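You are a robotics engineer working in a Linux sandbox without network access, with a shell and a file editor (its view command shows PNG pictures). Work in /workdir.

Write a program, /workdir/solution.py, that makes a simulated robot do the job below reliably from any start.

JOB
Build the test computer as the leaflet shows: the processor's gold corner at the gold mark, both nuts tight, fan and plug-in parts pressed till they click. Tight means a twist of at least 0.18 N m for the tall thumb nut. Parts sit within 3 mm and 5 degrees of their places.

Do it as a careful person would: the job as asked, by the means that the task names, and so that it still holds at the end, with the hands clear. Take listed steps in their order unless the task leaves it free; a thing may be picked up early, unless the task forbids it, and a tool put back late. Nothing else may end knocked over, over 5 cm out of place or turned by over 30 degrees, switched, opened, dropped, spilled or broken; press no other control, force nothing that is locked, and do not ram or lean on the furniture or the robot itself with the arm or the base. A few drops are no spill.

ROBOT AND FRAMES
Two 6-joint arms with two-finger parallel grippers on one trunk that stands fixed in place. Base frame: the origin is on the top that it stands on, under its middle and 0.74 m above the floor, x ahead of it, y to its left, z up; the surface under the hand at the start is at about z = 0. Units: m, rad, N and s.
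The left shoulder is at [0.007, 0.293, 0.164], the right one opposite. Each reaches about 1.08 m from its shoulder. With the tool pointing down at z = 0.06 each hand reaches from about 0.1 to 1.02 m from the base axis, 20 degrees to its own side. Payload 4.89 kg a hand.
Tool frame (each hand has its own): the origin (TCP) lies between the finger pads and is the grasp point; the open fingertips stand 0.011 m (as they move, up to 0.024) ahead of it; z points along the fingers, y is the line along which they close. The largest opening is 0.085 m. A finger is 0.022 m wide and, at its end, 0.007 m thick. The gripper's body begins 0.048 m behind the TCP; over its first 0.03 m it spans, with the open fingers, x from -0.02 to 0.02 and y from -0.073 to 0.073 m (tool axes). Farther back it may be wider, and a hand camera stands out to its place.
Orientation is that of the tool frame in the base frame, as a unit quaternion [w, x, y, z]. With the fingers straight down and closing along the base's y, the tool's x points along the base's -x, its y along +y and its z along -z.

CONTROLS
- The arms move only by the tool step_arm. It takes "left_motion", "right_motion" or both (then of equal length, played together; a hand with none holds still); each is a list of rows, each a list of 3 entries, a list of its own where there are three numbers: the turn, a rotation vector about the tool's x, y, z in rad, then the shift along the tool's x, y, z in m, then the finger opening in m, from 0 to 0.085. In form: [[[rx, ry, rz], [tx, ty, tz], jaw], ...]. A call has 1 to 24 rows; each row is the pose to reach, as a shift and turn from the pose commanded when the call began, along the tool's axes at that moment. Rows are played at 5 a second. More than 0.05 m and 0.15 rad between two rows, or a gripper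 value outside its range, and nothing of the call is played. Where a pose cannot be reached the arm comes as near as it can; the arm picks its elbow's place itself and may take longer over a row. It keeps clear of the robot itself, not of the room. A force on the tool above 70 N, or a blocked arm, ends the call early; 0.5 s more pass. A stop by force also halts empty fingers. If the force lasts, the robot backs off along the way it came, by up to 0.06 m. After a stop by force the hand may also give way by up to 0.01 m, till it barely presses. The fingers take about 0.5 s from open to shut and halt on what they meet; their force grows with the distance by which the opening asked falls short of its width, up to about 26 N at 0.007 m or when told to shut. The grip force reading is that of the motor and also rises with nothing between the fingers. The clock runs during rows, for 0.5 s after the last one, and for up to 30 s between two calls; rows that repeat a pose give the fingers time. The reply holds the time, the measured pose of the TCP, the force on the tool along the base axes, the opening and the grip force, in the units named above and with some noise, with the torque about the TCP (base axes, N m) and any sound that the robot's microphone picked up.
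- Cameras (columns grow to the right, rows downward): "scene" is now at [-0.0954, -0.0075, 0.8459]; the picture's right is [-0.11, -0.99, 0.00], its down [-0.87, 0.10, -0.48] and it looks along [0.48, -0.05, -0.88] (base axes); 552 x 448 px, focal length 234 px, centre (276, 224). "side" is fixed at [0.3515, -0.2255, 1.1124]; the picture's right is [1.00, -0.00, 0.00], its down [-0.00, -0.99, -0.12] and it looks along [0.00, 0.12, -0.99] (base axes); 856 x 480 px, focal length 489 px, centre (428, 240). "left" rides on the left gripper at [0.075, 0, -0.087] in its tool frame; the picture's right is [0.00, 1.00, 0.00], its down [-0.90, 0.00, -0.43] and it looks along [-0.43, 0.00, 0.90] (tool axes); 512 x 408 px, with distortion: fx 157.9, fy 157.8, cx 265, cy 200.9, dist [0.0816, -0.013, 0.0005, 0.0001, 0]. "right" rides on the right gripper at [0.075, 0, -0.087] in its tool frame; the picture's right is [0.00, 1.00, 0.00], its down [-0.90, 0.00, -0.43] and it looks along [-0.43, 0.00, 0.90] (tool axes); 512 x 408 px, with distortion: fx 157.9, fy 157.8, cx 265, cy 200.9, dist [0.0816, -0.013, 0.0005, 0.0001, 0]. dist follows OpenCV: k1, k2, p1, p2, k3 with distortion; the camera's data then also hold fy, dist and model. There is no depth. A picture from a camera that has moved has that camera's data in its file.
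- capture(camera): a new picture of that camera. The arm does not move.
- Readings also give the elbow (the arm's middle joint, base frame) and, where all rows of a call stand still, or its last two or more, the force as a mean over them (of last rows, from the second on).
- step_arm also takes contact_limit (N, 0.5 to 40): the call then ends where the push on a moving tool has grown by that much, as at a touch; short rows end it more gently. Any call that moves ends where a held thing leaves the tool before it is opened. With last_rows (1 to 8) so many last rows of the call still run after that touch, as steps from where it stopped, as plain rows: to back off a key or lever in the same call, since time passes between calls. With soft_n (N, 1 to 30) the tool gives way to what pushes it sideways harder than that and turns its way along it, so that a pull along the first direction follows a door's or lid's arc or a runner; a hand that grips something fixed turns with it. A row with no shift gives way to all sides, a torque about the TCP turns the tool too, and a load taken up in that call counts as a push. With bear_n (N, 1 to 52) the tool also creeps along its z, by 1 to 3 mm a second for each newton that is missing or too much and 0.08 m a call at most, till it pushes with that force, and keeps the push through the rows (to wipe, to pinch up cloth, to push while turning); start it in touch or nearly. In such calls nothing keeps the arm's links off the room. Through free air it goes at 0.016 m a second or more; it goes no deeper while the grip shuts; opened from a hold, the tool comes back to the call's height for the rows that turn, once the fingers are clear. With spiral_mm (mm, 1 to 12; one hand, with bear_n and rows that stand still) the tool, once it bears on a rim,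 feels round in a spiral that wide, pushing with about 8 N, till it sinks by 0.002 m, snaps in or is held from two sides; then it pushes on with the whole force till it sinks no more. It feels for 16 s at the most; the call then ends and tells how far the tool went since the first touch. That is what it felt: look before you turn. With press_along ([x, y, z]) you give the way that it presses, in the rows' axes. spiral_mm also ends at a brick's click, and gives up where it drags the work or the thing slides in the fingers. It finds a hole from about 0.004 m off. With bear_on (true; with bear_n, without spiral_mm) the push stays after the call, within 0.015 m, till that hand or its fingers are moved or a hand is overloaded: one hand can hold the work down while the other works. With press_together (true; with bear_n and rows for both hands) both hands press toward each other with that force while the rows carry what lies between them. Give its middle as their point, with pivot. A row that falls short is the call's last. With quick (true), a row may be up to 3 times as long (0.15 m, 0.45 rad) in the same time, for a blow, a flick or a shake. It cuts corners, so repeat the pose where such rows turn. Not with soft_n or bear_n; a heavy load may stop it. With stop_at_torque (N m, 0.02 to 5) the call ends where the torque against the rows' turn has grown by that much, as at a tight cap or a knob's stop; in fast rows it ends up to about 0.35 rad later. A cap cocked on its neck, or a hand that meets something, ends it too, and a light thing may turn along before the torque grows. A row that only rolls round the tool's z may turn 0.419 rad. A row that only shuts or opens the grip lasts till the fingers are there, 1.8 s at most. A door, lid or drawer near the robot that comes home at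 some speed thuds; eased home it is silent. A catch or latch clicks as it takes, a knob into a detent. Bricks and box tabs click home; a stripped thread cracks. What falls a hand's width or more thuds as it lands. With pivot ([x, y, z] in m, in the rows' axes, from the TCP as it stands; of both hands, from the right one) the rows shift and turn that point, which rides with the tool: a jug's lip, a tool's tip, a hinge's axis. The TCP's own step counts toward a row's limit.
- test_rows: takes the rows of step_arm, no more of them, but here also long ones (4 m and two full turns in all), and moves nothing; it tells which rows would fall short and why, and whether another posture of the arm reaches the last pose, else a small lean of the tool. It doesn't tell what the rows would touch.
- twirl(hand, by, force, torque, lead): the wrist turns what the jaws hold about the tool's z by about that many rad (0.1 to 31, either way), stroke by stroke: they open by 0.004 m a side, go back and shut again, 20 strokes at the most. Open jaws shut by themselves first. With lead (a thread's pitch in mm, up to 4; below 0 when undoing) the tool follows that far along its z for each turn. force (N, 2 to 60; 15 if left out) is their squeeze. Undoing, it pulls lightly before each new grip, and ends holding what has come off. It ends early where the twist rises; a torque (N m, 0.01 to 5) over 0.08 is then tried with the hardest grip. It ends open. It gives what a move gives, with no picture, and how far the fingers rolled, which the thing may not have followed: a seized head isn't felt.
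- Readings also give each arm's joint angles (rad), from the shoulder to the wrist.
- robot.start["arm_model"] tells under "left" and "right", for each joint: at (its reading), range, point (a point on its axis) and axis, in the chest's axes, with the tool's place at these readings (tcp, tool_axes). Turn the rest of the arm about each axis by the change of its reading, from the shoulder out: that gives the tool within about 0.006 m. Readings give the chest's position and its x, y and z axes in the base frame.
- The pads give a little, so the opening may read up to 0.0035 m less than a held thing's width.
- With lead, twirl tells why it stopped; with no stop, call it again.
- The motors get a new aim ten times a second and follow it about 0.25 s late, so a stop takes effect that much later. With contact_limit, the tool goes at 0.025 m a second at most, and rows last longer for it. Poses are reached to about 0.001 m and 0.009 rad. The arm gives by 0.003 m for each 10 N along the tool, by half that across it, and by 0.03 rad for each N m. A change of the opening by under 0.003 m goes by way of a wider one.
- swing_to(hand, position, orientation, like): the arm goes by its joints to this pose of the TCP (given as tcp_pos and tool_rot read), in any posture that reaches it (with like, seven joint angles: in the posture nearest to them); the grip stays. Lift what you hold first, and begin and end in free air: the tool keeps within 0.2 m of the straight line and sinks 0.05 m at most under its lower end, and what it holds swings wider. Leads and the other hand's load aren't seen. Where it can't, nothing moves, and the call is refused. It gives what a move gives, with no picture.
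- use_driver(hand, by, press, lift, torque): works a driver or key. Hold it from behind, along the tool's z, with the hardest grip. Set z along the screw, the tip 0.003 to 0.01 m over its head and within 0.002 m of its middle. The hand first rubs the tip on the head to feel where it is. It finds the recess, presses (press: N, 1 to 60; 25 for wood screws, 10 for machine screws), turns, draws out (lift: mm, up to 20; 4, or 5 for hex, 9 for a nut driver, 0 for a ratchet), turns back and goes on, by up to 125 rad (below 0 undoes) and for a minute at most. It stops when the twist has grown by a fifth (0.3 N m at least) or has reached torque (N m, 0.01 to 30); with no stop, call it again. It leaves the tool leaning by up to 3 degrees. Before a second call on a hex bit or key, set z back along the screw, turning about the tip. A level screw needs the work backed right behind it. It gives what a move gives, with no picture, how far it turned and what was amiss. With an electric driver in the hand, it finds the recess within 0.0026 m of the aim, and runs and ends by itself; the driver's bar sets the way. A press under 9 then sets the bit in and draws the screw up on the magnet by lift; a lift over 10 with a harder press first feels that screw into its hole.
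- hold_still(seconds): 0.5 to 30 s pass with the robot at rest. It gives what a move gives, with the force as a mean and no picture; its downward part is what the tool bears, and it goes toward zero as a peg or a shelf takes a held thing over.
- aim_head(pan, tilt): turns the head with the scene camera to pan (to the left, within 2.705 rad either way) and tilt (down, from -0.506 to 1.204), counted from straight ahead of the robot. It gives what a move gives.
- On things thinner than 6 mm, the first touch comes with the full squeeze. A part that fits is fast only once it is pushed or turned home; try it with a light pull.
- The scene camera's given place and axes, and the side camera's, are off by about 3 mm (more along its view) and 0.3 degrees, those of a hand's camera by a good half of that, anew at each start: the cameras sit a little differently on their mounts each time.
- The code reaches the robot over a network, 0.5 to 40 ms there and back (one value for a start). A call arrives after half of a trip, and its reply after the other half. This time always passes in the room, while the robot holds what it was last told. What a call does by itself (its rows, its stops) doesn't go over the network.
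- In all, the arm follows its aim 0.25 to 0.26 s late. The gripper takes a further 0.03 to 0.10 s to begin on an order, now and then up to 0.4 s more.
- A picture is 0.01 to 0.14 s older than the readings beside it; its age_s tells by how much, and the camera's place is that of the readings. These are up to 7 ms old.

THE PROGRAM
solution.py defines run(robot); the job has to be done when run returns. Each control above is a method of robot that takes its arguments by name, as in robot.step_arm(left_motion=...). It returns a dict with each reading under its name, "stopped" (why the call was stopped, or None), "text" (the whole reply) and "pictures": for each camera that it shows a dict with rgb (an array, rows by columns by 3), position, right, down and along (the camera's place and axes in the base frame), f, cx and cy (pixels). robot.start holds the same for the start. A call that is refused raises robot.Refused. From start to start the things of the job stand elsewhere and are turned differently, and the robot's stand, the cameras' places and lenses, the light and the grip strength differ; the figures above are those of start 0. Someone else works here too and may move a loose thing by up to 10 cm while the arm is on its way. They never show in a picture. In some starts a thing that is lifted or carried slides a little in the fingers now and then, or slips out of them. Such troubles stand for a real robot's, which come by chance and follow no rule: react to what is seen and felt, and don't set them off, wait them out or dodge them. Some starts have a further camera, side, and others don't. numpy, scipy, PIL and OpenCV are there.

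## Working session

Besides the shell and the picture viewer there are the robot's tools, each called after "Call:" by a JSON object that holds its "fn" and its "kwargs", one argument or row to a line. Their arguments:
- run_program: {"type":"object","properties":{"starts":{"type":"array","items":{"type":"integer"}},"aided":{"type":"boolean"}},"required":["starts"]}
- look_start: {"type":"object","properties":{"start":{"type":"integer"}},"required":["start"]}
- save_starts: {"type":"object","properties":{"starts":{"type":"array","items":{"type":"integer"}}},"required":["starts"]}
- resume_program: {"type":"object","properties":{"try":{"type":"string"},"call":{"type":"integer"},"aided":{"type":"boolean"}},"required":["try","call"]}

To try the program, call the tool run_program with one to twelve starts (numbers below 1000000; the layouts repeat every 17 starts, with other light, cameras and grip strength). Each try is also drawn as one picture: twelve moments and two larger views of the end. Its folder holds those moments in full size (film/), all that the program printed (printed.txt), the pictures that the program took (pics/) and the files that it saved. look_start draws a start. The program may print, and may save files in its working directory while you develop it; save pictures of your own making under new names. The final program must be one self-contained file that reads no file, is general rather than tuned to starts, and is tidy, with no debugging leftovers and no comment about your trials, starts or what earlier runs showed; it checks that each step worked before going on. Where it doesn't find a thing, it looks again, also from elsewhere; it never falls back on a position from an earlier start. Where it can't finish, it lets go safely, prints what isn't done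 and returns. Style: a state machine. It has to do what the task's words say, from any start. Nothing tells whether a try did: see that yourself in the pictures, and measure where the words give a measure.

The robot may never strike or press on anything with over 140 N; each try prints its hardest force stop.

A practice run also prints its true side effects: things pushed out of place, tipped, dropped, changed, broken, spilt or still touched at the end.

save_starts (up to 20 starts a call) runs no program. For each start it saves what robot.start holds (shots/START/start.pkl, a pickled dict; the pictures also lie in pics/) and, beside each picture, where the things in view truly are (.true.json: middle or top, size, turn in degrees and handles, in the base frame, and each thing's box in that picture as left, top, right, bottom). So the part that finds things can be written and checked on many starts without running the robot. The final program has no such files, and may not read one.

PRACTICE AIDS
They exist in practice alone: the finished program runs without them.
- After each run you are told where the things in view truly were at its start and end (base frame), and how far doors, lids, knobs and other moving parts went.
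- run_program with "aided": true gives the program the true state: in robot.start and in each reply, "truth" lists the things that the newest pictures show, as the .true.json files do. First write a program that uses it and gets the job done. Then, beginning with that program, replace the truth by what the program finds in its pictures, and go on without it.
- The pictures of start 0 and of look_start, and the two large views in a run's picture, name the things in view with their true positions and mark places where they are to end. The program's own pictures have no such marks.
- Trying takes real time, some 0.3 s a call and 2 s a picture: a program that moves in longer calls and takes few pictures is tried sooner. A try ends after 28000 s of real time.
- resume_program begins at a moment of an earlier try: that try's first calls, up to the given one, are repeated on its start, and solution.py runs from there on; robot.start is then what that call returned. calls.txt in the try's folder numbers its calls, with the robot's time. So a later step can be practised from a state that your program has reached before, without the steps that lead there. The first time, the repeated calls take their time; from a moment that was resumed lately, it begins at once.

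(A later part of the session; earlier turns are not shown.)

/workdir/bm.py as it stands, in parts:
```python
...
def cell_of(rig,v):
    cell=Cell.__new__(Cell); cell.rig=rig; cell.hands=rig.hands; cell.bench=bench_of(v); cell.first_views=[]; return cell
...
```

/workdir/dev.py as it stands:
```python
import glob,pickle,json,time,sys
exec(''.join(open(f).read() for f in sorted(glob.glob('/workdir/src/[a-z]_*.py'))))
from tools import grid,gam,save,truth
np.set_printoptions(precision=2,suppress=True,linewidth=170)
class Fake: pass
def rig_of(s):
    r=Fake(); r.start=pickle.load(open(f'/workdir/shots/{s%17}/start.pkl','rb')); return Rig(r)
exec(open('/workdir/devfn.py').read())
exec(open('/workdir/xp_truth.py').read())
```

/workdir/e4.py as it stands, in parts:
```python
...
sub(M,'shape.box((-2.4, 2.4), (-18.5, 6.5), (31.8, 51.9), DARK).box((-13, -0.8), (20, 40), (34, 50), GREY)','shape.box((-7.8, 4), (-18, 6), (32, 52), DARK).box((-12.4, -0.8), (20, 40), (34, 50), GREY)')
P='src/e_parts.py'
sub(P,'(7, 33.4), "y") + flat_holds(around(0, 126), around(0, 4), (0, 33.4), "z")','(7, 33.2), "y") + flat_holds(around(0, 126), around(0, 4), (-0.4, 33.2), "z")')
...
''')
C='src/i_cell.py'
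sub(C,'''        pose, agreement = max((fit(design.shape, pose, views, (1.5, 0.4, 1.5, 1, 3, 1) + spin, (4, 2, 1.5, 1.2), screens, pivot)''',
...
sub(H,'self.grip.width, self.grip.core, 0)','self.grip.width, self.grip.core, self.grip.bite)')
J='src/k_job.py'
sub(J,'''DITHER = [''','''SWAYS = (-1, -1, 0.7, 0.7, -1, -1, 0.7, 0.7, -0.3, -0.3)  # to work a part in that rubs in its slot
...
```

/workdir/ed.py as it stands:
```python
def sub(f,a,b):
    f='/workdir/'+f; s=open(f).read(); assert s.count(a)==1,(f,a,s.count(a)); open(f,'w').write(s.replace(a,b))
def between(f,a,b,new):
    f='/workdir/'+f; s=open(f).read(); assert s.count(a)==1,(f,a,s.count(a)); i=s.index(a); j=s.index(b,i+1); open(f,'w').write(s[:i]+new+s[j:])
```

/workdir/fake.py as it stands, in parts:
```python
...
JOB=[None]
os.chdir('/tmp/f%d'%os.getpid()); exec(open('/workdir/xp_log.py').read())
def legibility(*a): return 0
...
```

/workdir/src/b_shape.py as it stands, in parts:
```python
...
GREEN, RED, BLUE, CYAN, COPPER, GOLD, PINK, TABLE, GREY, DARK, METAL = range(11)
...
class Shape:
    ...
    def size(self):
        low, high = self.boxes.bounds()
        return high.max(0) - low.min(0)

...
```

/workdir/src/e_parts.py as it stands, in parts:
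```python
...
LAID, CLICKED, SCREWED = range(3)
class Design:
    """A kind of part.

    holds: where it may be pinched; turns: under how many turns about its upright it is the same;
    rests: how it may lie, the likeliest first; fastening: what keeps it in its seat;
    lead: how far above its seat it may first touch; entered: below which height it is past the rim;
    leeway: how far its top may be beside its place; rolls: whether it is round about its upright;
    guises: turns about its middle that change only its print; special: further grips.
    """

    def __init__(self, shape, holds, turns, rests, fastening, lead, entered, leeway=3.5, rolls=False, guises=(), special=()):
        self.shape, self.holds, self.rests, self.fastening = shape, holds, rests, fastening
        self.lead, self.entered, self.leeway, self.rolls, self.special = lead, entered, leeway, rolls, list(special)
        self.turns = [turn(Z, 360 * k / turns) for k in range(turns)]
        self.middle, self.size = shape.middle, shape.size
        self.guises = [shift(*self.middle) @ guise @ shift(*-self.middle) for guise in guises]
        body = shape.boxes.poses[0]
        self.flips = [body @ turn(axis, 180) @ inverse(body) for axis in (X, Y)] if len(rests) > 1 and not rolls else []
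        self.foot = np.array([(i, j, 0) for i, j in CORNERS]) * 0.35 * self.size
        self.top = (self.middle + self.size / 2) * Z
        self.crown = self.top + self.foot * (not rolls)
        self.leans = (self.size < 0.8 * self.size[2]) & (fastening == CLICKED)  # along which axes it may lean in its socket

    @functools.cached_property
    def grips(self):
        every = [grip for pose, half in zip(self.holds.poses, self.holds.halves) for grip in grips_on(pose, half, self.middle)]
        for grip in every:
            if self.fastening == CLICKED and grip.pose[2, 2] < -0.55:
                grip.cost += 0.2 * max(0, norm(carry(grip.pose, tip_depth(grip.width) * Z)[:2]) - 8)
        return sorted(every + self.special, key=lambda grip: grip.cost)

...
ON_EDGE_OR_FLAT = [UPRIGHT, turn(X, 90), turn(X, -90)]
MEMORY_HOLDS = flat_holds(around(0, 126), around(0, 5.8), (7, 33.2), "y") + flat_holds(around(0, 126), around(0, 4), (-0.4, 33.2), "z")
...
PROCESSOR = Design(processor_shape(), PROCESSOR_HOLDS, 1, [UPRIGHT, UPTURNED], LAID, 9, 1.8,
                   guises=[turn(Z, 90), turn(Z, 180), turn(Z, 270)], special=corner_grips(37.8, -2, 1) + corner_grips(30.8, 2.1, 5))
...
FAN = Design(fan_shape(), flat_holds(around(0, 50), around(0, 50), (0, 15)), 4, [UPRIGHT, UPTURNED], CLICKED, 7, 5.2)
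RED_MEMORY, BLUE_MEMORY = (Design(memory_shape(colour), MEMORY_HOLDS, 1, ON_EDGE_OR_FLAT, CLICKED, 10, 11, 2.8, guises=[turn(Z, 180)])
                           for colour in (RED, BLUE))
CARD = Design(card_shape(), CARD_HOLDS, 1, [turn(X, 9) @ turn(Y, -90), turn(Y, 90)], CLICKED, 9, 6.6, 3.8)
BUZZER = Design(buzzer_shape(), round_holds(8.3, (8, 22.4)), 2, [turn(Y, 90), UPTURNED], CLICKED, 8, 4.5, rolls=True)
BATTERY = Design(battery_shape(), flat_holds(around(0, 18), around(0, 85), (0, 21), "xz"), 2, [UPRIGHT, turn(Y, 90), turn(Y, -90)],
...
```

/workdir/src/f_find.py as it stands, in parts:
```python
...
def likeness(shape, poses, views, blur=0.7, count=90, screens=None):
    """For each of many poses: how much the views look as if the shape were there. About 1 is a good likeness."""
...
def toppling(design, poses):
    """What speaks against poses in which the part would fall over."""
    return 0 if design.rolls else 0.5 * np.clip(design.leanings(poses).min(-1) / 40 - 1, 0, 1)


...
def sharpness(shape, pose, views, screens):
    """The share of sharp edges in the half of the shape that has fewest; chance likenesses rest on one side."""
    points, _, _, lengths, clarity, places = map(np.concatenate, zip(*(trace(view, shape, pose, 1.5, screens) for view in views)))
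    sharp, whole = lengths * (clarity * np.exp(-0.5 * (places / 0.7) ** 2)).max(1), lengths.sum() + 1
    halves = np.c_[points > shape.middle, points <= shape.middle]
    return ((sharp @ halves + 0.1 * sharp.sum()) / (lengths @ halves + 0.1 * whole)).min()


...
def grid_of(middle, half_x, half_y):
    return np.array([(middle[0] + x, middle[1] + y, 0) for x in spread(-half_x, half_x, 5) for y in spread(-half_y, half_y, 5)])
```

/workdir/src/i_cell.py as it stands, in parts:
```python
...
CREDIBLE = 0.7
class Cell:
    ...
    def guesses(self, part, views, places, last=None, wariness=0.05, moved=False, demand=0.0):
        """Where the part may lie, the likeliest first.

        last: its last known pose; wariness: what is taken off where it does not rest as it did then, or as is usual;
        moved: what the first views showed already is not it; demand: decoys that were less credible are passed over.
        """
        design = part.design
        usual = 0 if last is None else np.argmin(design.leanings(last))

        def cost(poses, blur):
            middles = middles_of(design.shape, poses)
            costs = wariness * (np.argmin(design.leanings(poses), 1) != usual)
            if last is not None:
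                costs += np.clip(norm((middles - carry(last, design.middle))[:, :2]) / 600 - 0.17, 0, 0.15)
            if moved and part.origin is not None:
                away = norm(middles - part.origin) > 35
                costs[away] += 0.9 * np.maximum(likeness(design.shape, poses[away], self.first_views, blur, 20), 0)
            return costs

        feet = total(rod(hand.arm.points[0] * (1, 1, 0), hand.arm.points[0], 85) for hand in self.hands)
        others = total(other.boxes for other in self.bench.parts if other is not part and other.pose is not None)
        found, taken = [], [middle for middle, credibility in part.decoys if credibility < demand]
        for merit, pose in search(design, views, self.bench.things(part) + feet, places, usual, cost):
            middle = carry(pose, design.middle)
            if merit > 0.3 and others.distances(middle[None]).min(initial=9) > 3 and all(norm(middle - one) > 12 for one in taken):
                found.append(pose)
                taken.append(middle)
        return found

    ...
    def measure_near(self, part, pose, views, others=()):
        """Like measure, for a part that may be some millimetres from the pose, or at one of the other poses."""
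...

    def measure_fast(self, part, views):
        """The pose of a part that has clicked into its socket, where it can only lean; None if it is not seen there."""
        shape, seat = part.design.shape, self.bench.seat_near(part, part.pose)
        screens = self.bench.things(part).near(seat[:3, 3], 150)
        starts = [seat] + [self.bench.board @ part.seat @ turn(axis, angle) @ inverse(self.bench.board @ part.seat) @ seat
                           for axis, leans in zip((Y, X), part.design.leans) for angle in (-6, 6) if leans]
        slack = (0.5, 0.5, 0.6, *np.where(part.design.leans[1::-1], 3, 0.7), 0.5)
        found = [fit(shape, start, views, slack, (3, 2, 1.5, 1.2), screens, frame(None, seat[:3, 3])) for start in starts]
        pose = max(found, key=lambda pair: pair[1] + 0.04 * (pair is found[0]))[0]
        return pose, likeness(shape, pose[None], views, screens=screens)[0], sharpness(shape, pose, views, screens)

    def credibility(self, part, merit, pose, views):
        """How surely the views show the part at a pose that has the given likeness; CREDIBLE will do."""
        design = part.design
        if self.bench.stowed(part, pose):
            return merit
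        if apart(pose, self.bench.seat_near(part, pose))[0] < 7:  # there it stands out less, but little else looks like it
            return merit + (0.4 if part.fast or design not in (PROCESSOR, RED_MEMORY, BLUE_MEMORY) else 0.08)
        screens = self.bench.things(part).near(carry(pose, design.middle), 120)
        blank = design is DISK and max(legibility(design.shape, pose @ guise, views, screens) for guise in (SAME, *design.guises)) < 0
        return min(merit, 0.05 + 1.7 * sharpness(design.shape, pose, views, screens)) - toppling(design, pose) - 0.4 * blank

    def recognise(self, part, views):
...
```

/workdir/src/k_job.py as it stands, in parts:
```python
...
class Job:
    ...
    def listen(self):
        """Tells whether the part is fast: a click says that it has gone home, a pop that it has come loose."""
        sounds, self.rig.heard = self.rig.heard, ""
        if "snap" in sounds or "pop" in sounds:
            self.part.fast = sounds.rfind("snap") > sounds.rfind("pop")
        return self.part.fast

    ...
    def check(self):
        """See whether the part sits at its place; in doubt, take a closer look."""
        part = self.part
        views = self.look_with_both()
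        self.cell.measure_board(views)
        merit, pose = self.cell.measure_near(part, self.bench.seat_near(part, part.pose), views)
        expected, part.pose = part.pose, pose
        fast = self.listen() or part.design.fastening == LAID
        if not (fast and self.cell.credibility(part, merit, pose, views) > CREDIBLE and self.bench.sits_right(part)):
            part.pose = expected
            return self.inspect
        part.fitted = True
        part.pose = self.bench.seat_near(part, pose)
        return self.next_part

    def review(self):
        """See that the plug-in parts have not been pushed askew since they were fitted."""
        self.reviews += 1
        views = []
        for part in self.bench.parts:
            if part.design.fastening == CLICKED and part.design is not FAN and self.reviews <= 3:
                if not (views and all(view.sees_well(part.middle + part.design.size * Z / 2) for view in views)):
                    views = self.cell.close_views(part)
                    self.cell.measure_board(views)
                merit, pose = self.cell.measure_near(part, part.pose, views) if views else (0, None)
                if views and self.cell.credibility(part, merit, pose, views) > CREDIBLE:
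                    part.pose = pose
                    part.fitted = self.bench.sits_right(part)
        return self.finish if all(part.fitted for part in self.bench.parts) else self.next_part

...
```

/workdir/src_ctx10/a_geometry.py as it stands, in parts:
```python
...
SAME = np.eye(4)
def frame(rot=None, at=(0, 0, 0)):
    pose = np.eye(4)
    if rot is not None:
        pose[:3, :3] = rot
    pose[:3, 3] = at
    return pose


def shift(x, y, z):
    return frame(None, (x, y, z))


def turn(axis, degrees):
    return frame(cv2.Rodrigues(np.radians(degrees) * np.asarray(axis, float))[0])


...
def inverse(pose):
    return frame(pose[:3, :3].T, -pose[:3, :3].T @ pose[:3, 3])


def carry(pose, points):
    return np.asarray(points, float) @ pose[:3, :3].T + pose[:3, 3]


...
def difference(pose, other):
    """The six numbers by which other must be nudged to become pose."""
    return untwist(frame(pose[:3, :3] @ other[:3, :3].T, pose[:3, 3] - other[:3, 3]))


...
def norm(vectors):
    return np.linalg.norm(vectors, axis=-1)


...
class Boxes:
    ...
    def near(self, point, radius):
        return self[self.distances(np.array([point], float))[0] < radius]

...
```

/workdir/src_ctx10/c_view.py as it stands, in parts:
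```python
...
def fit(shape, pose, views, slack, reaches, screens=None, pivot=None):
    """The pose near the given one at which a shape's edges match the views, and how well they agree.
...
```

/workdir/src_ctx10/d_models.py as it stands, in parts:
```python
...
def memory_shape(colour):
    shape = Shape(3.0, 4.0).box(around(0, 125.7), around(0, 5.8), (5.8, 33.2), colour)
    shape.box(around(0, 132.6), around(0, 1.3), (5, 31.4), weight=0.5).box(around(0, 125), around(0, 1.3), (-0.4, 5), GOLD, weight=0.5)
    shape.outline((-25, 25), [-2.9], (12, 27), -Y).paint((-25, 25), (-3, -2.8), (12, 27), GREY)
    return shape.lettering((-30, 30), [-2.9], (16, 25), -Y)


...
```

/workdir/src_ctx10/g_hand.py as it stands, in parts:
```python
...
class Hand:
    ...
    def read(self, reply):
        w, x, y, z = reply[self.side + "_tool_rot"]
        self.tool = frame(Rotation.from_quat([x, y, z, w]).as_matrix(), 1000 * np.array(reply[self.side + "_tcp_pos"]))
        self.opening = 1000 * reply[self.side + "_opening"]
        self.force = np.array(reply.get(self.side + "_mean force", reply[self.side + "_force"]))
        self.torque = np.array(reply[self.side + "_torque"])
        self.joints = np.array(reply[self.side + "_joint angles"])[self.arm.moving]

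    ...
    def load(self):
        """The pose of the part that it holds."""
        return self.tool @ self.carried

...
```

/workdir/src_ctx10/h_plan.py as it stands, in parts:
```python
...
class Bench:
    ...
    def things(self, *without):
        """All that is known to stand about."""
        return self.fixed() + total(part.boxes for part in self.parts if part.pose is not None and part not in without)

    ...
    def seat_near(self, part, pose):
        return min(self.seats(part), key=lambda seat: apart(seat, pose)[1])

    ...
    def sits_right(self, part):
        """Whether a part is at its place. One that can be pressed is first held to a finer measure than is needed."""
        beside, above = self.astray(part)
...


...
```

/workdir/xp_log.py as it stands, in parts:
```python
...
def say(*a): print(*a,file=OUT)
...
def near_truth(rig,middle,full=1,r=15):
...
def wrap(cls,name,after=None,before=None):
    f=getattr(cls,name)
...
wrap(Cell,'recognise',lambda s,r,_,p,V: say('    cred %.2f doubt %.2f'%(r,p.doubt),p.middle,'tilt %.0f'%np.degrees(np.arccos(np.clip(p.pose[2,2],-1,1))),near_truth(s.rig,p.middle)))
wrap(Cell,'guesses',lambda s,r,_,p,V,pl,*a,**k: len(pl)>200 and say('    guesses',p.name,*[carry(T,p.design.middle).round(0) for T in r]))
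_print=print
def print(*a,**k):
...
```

```bash
cd /workdir; export OMP_NUM_THREADS=1 OPENBLAS_NUM_THREADS=1; cat > /tmp/e.py <<'E'
exec(open('/workdir/ed.py').read())
between('src/i_cell.py','    def measure_fast(','    def credibility(','''    def measure_seated(self, part, views):
        """The credibility and the pose of a part that should be in its seat. Once it has clicked it can only lean."""
        design, seat = part.design, self.bench.seat_near(part, part.pose)
        if part.fast and design.fastening == CLICKED:
            screens, foot = self.bench.things(part).near(seat[:3, 3], 150), frame(None, seat[:3, 3])
            leans = [turn(axis, angle) for axis, free in zip((Y, X), design.leans) if free for angle in (-6, 6)]
            slack = (0.5, 0.5, 0.6, *np.where(design.leans[1::-1], 3, 0.7), 0.5)
            found = [fit(design.shape, foot @ lean @ inverse(foot) @ seat, views, slack, (3, 2, 1.5, 1.2), screens, foot)
                     for lean in [SAME] + leans]
            pose = max(found, key=lambda pair: pair[1] + 0.04 * (pair is found[0]))[0]
            merit = likeness(design.shape, pose[None], views, screens=screens)[0]
        else:
            merit, pose = self.measure_near(part, seat, views)
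        return self.credibility(part, merit, pose, views), pose

''')
sub('src/i_cell.py','''            return merit + (0.4 if part.fast or design not in (PROCESSOR, RED_MEMORY, BLUE_MEMORY) else 0.08)
''','''            return merit + (0.42 if design not in (PROCESSOR, RED_MEMORY, BLUE_MEMORY) else 0.28 if part.fast else 0.08)
''')
sub('src/i_cell.py','''        return min(merit, 0.05 + 1.7 * sharpness(design.shape, pose, views, screens)) - toppling(design, pose) - 0.4 * blank
''','''        unmoved = part.holder is None and part.origin is not None and norm(carry(pose, design.middle) - part.origin) < 10
        return (min(merit, 0.05 + 1.7 * sharpness(design.shape, pose, views, screens))
                - toppling(design, pose) - 0.4 * blank + 0.15 * unmoved)
''')
sub('src/i_cell.py','''        design = part.design
        others = []
''','''        design, others = part.design, []
        if part.fast:
            credibility, pose = self.measure_seated(part, views)
            if credibility > CREDIBLE:
                part.pose = pose
                return credibility
''')
between('src/k_job.py','        merit, pose = self.cell.measure_near(part, self.bench.seat_near(part, part.pose), views)','            part.pose = expected','''        fast = self.listen() or part.design.fastening == LAID
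        expected = part.pose
        credibility, part.pose = self.cell.measure_seated(part, views)
        if not (fast and credibility > CREDIBLE and self.bench.sits_right(part)):
''')
sub('src/k_job.py','''        part.pose = self.bench.seat_near(part, pose)
        return self.next_part''','''        part.pose = self.bench.seat_near(part, part.pose)
        return self.next_part''')
between('src/k_job.py','                merit, pose = self.cell.measure_near(part, part.pose, views) if views','        return self.finish if all','''                if views:
                    credibility, pose = self.cell.measure_seated(part, views)
                    part.pose = pose if credibility > CREDIBLE else part.pose
                    part.fitted = credibility > CREDIBLE and self.bench.sits_right(part)
''')
sub('src/e_parts.py','''rolls=False, guises=(), special=()):''','''rolls=False, leans=(0, 0), guises=(), special=()):''')
sub('src/e_parts.py','''        self.leans = (self.size < 0.8 * self.size[2]) & (fastening == CLICKED)  # along which axes it may lean in its socket
''','''        self.leans = np.array([*leans, 0], bool)
''')
sub('src/e_parts.py','''    guises: turns about its middle that change only its print; special: further grips.''','''    leans: whether it can lean along x and y in its socket; guises: turns about its middle that change only its print;
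    special: further grips.''')
sub('src/e_parts.py','''RED_MEMORY, BLUE_MEMORY = (Design(memory_shape(colour), MEMORY_HOLDS, 1, ON_EDGE_OR_FLAT, CLICKED, 10, 11, 2.8, guises=[turn(Z, 180)])
                           for colour in (RED, BLUE))''','''RED_MEMORY, BLUE_MEMORY = (Design(memory_shape(colour), MEMORY_HOLDS, 1, ON_EDGE_OR_FLAT, CLICKED, 10, 11, 2.8,
                                  leans=(0, 1), guises=[turn(Z, 180)]) for colour in (RED, BLUE))''')
sub('src/e_parts.py','CLICKED, 9, 6.6, 3.8)','CLICKED, 9, 6.6, 3.8, leans=(1, 0))')
sub('src/e_parts.py','CLICKED, 8, 4.5, rolls=True)','CLICKED, 8, 4.5, rolls=True, leans=(1, 1))')
sub('xp_log.py',"wrap(Cell,'guesses'","wrap(Cell,'measure_seated',lambda s,r,_,p,V: say('    seated',p.name,'cred %.2f'%r[0],difference(r[1],s.bench.seat_near(p,r[1])),near_truth(s.rig,carry(r[1],p.design.middle))))\nwrap(Cell,'guesses'")
E
python3 /tmp/e.py; cat > z6.py <<'E'
exec(open('/workdir/bm.py').read().split("if __name__")[0])
for run,tag,k,lo,hi,last,org in (('018_start2','find buzzer',11,352,362,shift(346,-30,200)@turn(Y,90),(86,-33,9)),('019_start4','find nut 1',3,132,141,shift(309,275,46)@turn(Y,180),(309,275,26)),('019_start1','find memory module 1',6,296,304,shift(264,-263,40),(265,-264,25))):
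    V,rig,d=load(run); W=[v for v in V if v.tag==tag and lo<v.log['n']<=hi]; cell=cell_of(rig,W[-1]); p=cell.bench.parts[k]; p.origin=np.array(org,float); cell.first_views=[v for v in V if v.tag=='survey '][2:]
    for _ in range(3):
        t=time.time(); R=cell.guesses(p,W,grid_of(carry(last,p.design.middle),180,180),last,.08,True,.7); print(run,len(W),'%.1fs'%(time.time()-t),[carry(T,p.design.middle).round(0).tolist() for T in R])
E
python3 z6.py
```

```text
018_start2 4 7.8s [[218.0, -114.0, 30.0], [473.0, -91.0, 8.0], [284.0, 29.0, 54.0]]
018_start2 4 2.7s [[474.0, -91.0, 9.0], [221.0, -109.0, 30.0], [284.0, 29.0, 55.0]]
018_start2 4 2.7s [[474.0, -91.0, 9.0], [222.0, -108.0, 30.0], [219.0, 27.0, 55.0], [284.0, 29.0, 54.0]]
019_start4 4 6.0s [[382.0, 313.0, 27.0], [204.0, 293.0, 20.0], [204.0, 257.0, 21.0]]
019_start4 4 2.6s [[382.0, 313.0, 27.0], [204.0, 293.0, 21.0], [292.0, 199.0, 30.0]]
019_start4 4 2.7s [[382.0, 313.0, 27.0], [204.0, 256.0, 20.0]]
019_start1 4 7.8s [[262.0, -259.0, 32.0], [272.0, -140.0, 43.0], [257.0, -297.0, 29.0]]
019_start1 4 3.6s [[261.0, -271.0, 27.0], [262.0, -266.0, 38.0], [279.0, -140.0, 43.0]]
019_start1 4 3.6s [[262.0, -267.0, 38.0], [271.0, -140.0, 43.0], [258.0, -297.0, 30.0], [251.0, -140.0, 43.0]]
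```

```bash
cd /workdir && ls && wc -l src/*.py && cat mk.sh && sh mk.sh && wc -l solution.py && cat fake.py | head -120
```

```text
MR.pkl
ba.py
base0.py
bf.py
bl.py
bm
bm.py
bm2.py
bm3.py
bm4.py
bm5.py
cal0.pkl
close.pkl
dbg.py
dev.py
devfn.py
e1.py
e2.py
e3.py
e4.py
ed.py
fake.py
found_0.pkl
found_10.pkl
lg.sh
lg2.py
m1.py
m2.py
m3.py
m4.py
m5.py
m6.py
m7.py
mk.sh
pics
q1.py
q10.py
q2.py
q3.py
q4.py
q5.py
q6.py
q7.py
q8.py
q9.py
r1.py
r2.py
r3.py
r4.py
r5.py
runs
s1.py
s2.py
s3.py
shots
slips.py
solution.py
src
src_ctx10
src_ctx3
src_ctx4
src_ctx5
src_ctx7
start0
t2.py
t_find.py
t_plan.py
tools.py
truths.pkl
u1.py
u2.py
u3.py
u4.py
u5.py
u6.py
u7.py
u8.py
v
w1.py
w2.py
w3.py
w4.py
w5.py
w6.py
w7.py
w8.py
xp1.py
xp2.py
xp3.py
xp4.py
xp5.py
xp6.py
xp7.py
xp_common.py
xp_log.py
xp_truth.py
y1.py
y2.py
y3.py
z1.py
z2.py
z3.py
z4.py
z5.py
z6.py
z7.py
z8.py
z9.py
   178 src/a_geometry.py
   192 src/b_shape.py
   200 src/c_view.py
   135 src/d_models.py
   162 src/e_parts.py
   185 src/f_find.py
   279 src/g_hand.py
   370 src/h_plan.py
   313 src/i_cell.py
   513 src/k_job.py
  2527 total
cd /workdir; cat src/[a-z]_*.py xp_log.py "$@" > solution.py; python3 -c "compile(open('/workdir/solution.py').read(),'s','exec')"
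2609 solution.py
"""kinematic dry run of the state machine, perception replaced by the truth"""
import os,sys
os.makedirs('/tmp/f%d'%os.getpid(),exist_ok=True)
sys.path.insert(0,'/workdir'); exec(open('/workdir/dev.py').read())
TR=pickle.load(open('/workdir/truths.pkl','rb')); CLOSE=pickle.load(open('/workdir/close.pkl','rb'))
class Robot:
    class Refused(Exception): pass
    def __init__(s,n):
        s.start=pickle.load(open(f'/workdir/shots/{n%17}/start.pkl','rb')); s.r={k:v for k,v in s.start.items() if k!='pictures'}; s.g=Rig(s); s.r['text']=''
        s.b=Bench(); from_truth(s.b,TR[n%17])
        for p in s.b.parts:
            if (n,p.name) in CLOSE: p.pose=CLOSE[n,p.name]
    def step_arm(s,**a):
        j=JOB[0]; s.r['heard']=None; s.r['stopped']=None
        for h in s.g.hands:
            rows=a.get(h.side+'_motion'); H=getattr(j.rig,h.side)
            if not rows: continue
            assert len(rows)<=24; A=h.aim; prev=A; s.r[h.side+'_force']=[0,0,0]
            for r,t,jaw in rows:
                P=A@twist(np.r_[np.array(t)*1e3,np.degrees(r)]); d,an=apart(P,prev); assert d<=50 and (an<=8.59 or d<.01 and an<24),(d,an); prev=P
                q=h.arm.solve(P,h.joints)
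                if q is None: print('IK?',TAG[0])
                else: h.joints=q
            if H.part and TAG[0].split()[0] in('insert','push_home'):
                z=(P@H.carried)[2,3]-j.seat()[2,3]
                z-=5.5*(H.part.design is NUT)
                if z<0:
                    P=raised(P,-z); s.r[h.side+'_force']=[0,0,8]; s.r['heard']='snap'; s.r['stopped']='touch' if 'contact_limit' in a else None
            if H.part and TAG[0].startswith('set_down') and 'contact_limit' in a: P=raised(P,max(0,Floor(j.bench.things()).sunk(H.part.design.shape,(P@H.carried)[None])[0])); s.r['stopped']='touch'
            w=(H.grip if H.part else j.pick.grip if TAG[0].startswith('grasp') else Grip(0,25.4,0) if TAG[0].startswith('screw') else j.put.grip).width if jaw==0 and (H.part or TAG[0].startswith('screw') or TAG[0].startswith(('grasp','hand_over')) and H is (j.hand if TAG[0].startswith('grasp') else j.hand.other)) else 0
            h.aim=P; x,y,z,w_=Rotation.from_matrix(P[:3,:3]).as_quat(); s.r[h.side+'_tcp_pos']=P[:3,3]/1e3; s.r[h.side+'_tool_rot']=[w_,x,y,z]; s.r[h.side+'_opening']=jaw or w/1e3
            s.r[h.side+'_joint angles']=np.insert(h.joints,2,0); s.r['time_s']+=.5+.2*len(rows)
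        return dict(s.r)
    def twirl(s,**a): return dict(s.r,stopped='the twist at the wrist rose to the torque asked for')
    def capture(s,camera):
        h=getattr(s.g,camera); P=h.aim@MOUNT; p=dict(s.start['pictures'][camera]); p['position']=P[:3,3]/1e3; p['right'],p['down'],p['along']=P[:3,:3].T
        return dict(pictures={camera:p})
JOB=[None]
os.chdir('/tmp/f%d'%os.getpid()); exec(open('/workdir/xp_log.py').read())
def legibility(*a): return 0
def goldness(*a): return 0
def likeness(shape,poses,*a,**k): return np.ones(len(poses))
def fit(shape,pose,*a,**k): return pose,.8
def climb(shape,crowds,*a,**k): return [(1,crowds[0][0])]
def adjust(s,l,slack,*a): return np.zeros(len(slack)),.8
def search(design,*a): return [(1,p.pose) for p in R.b.parts if p.design is design]
def best_of(shape,*a): return 1,(R.b.kit if shape is MAINBOARD else R.b.leaflet@LEAN)
wrap(Job,'__init__',lambda s,*a: JOB.__setitem__(0,s))
if os.environ.get('X'): exec(open('/workdir/'+os.environ['X']).read())
for n in map(int,sys.argv[1:]):
    OUT=open(f'/tmp/fake{n}.txt','w',buffering=1); R=Robot(n); t=time.time(); LOG.clear(); run(R); print(n,'sim %.0f'%R.r['time_s'],'pics',len(LOG),'cpu %.0f'%(time.time()-t))
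```

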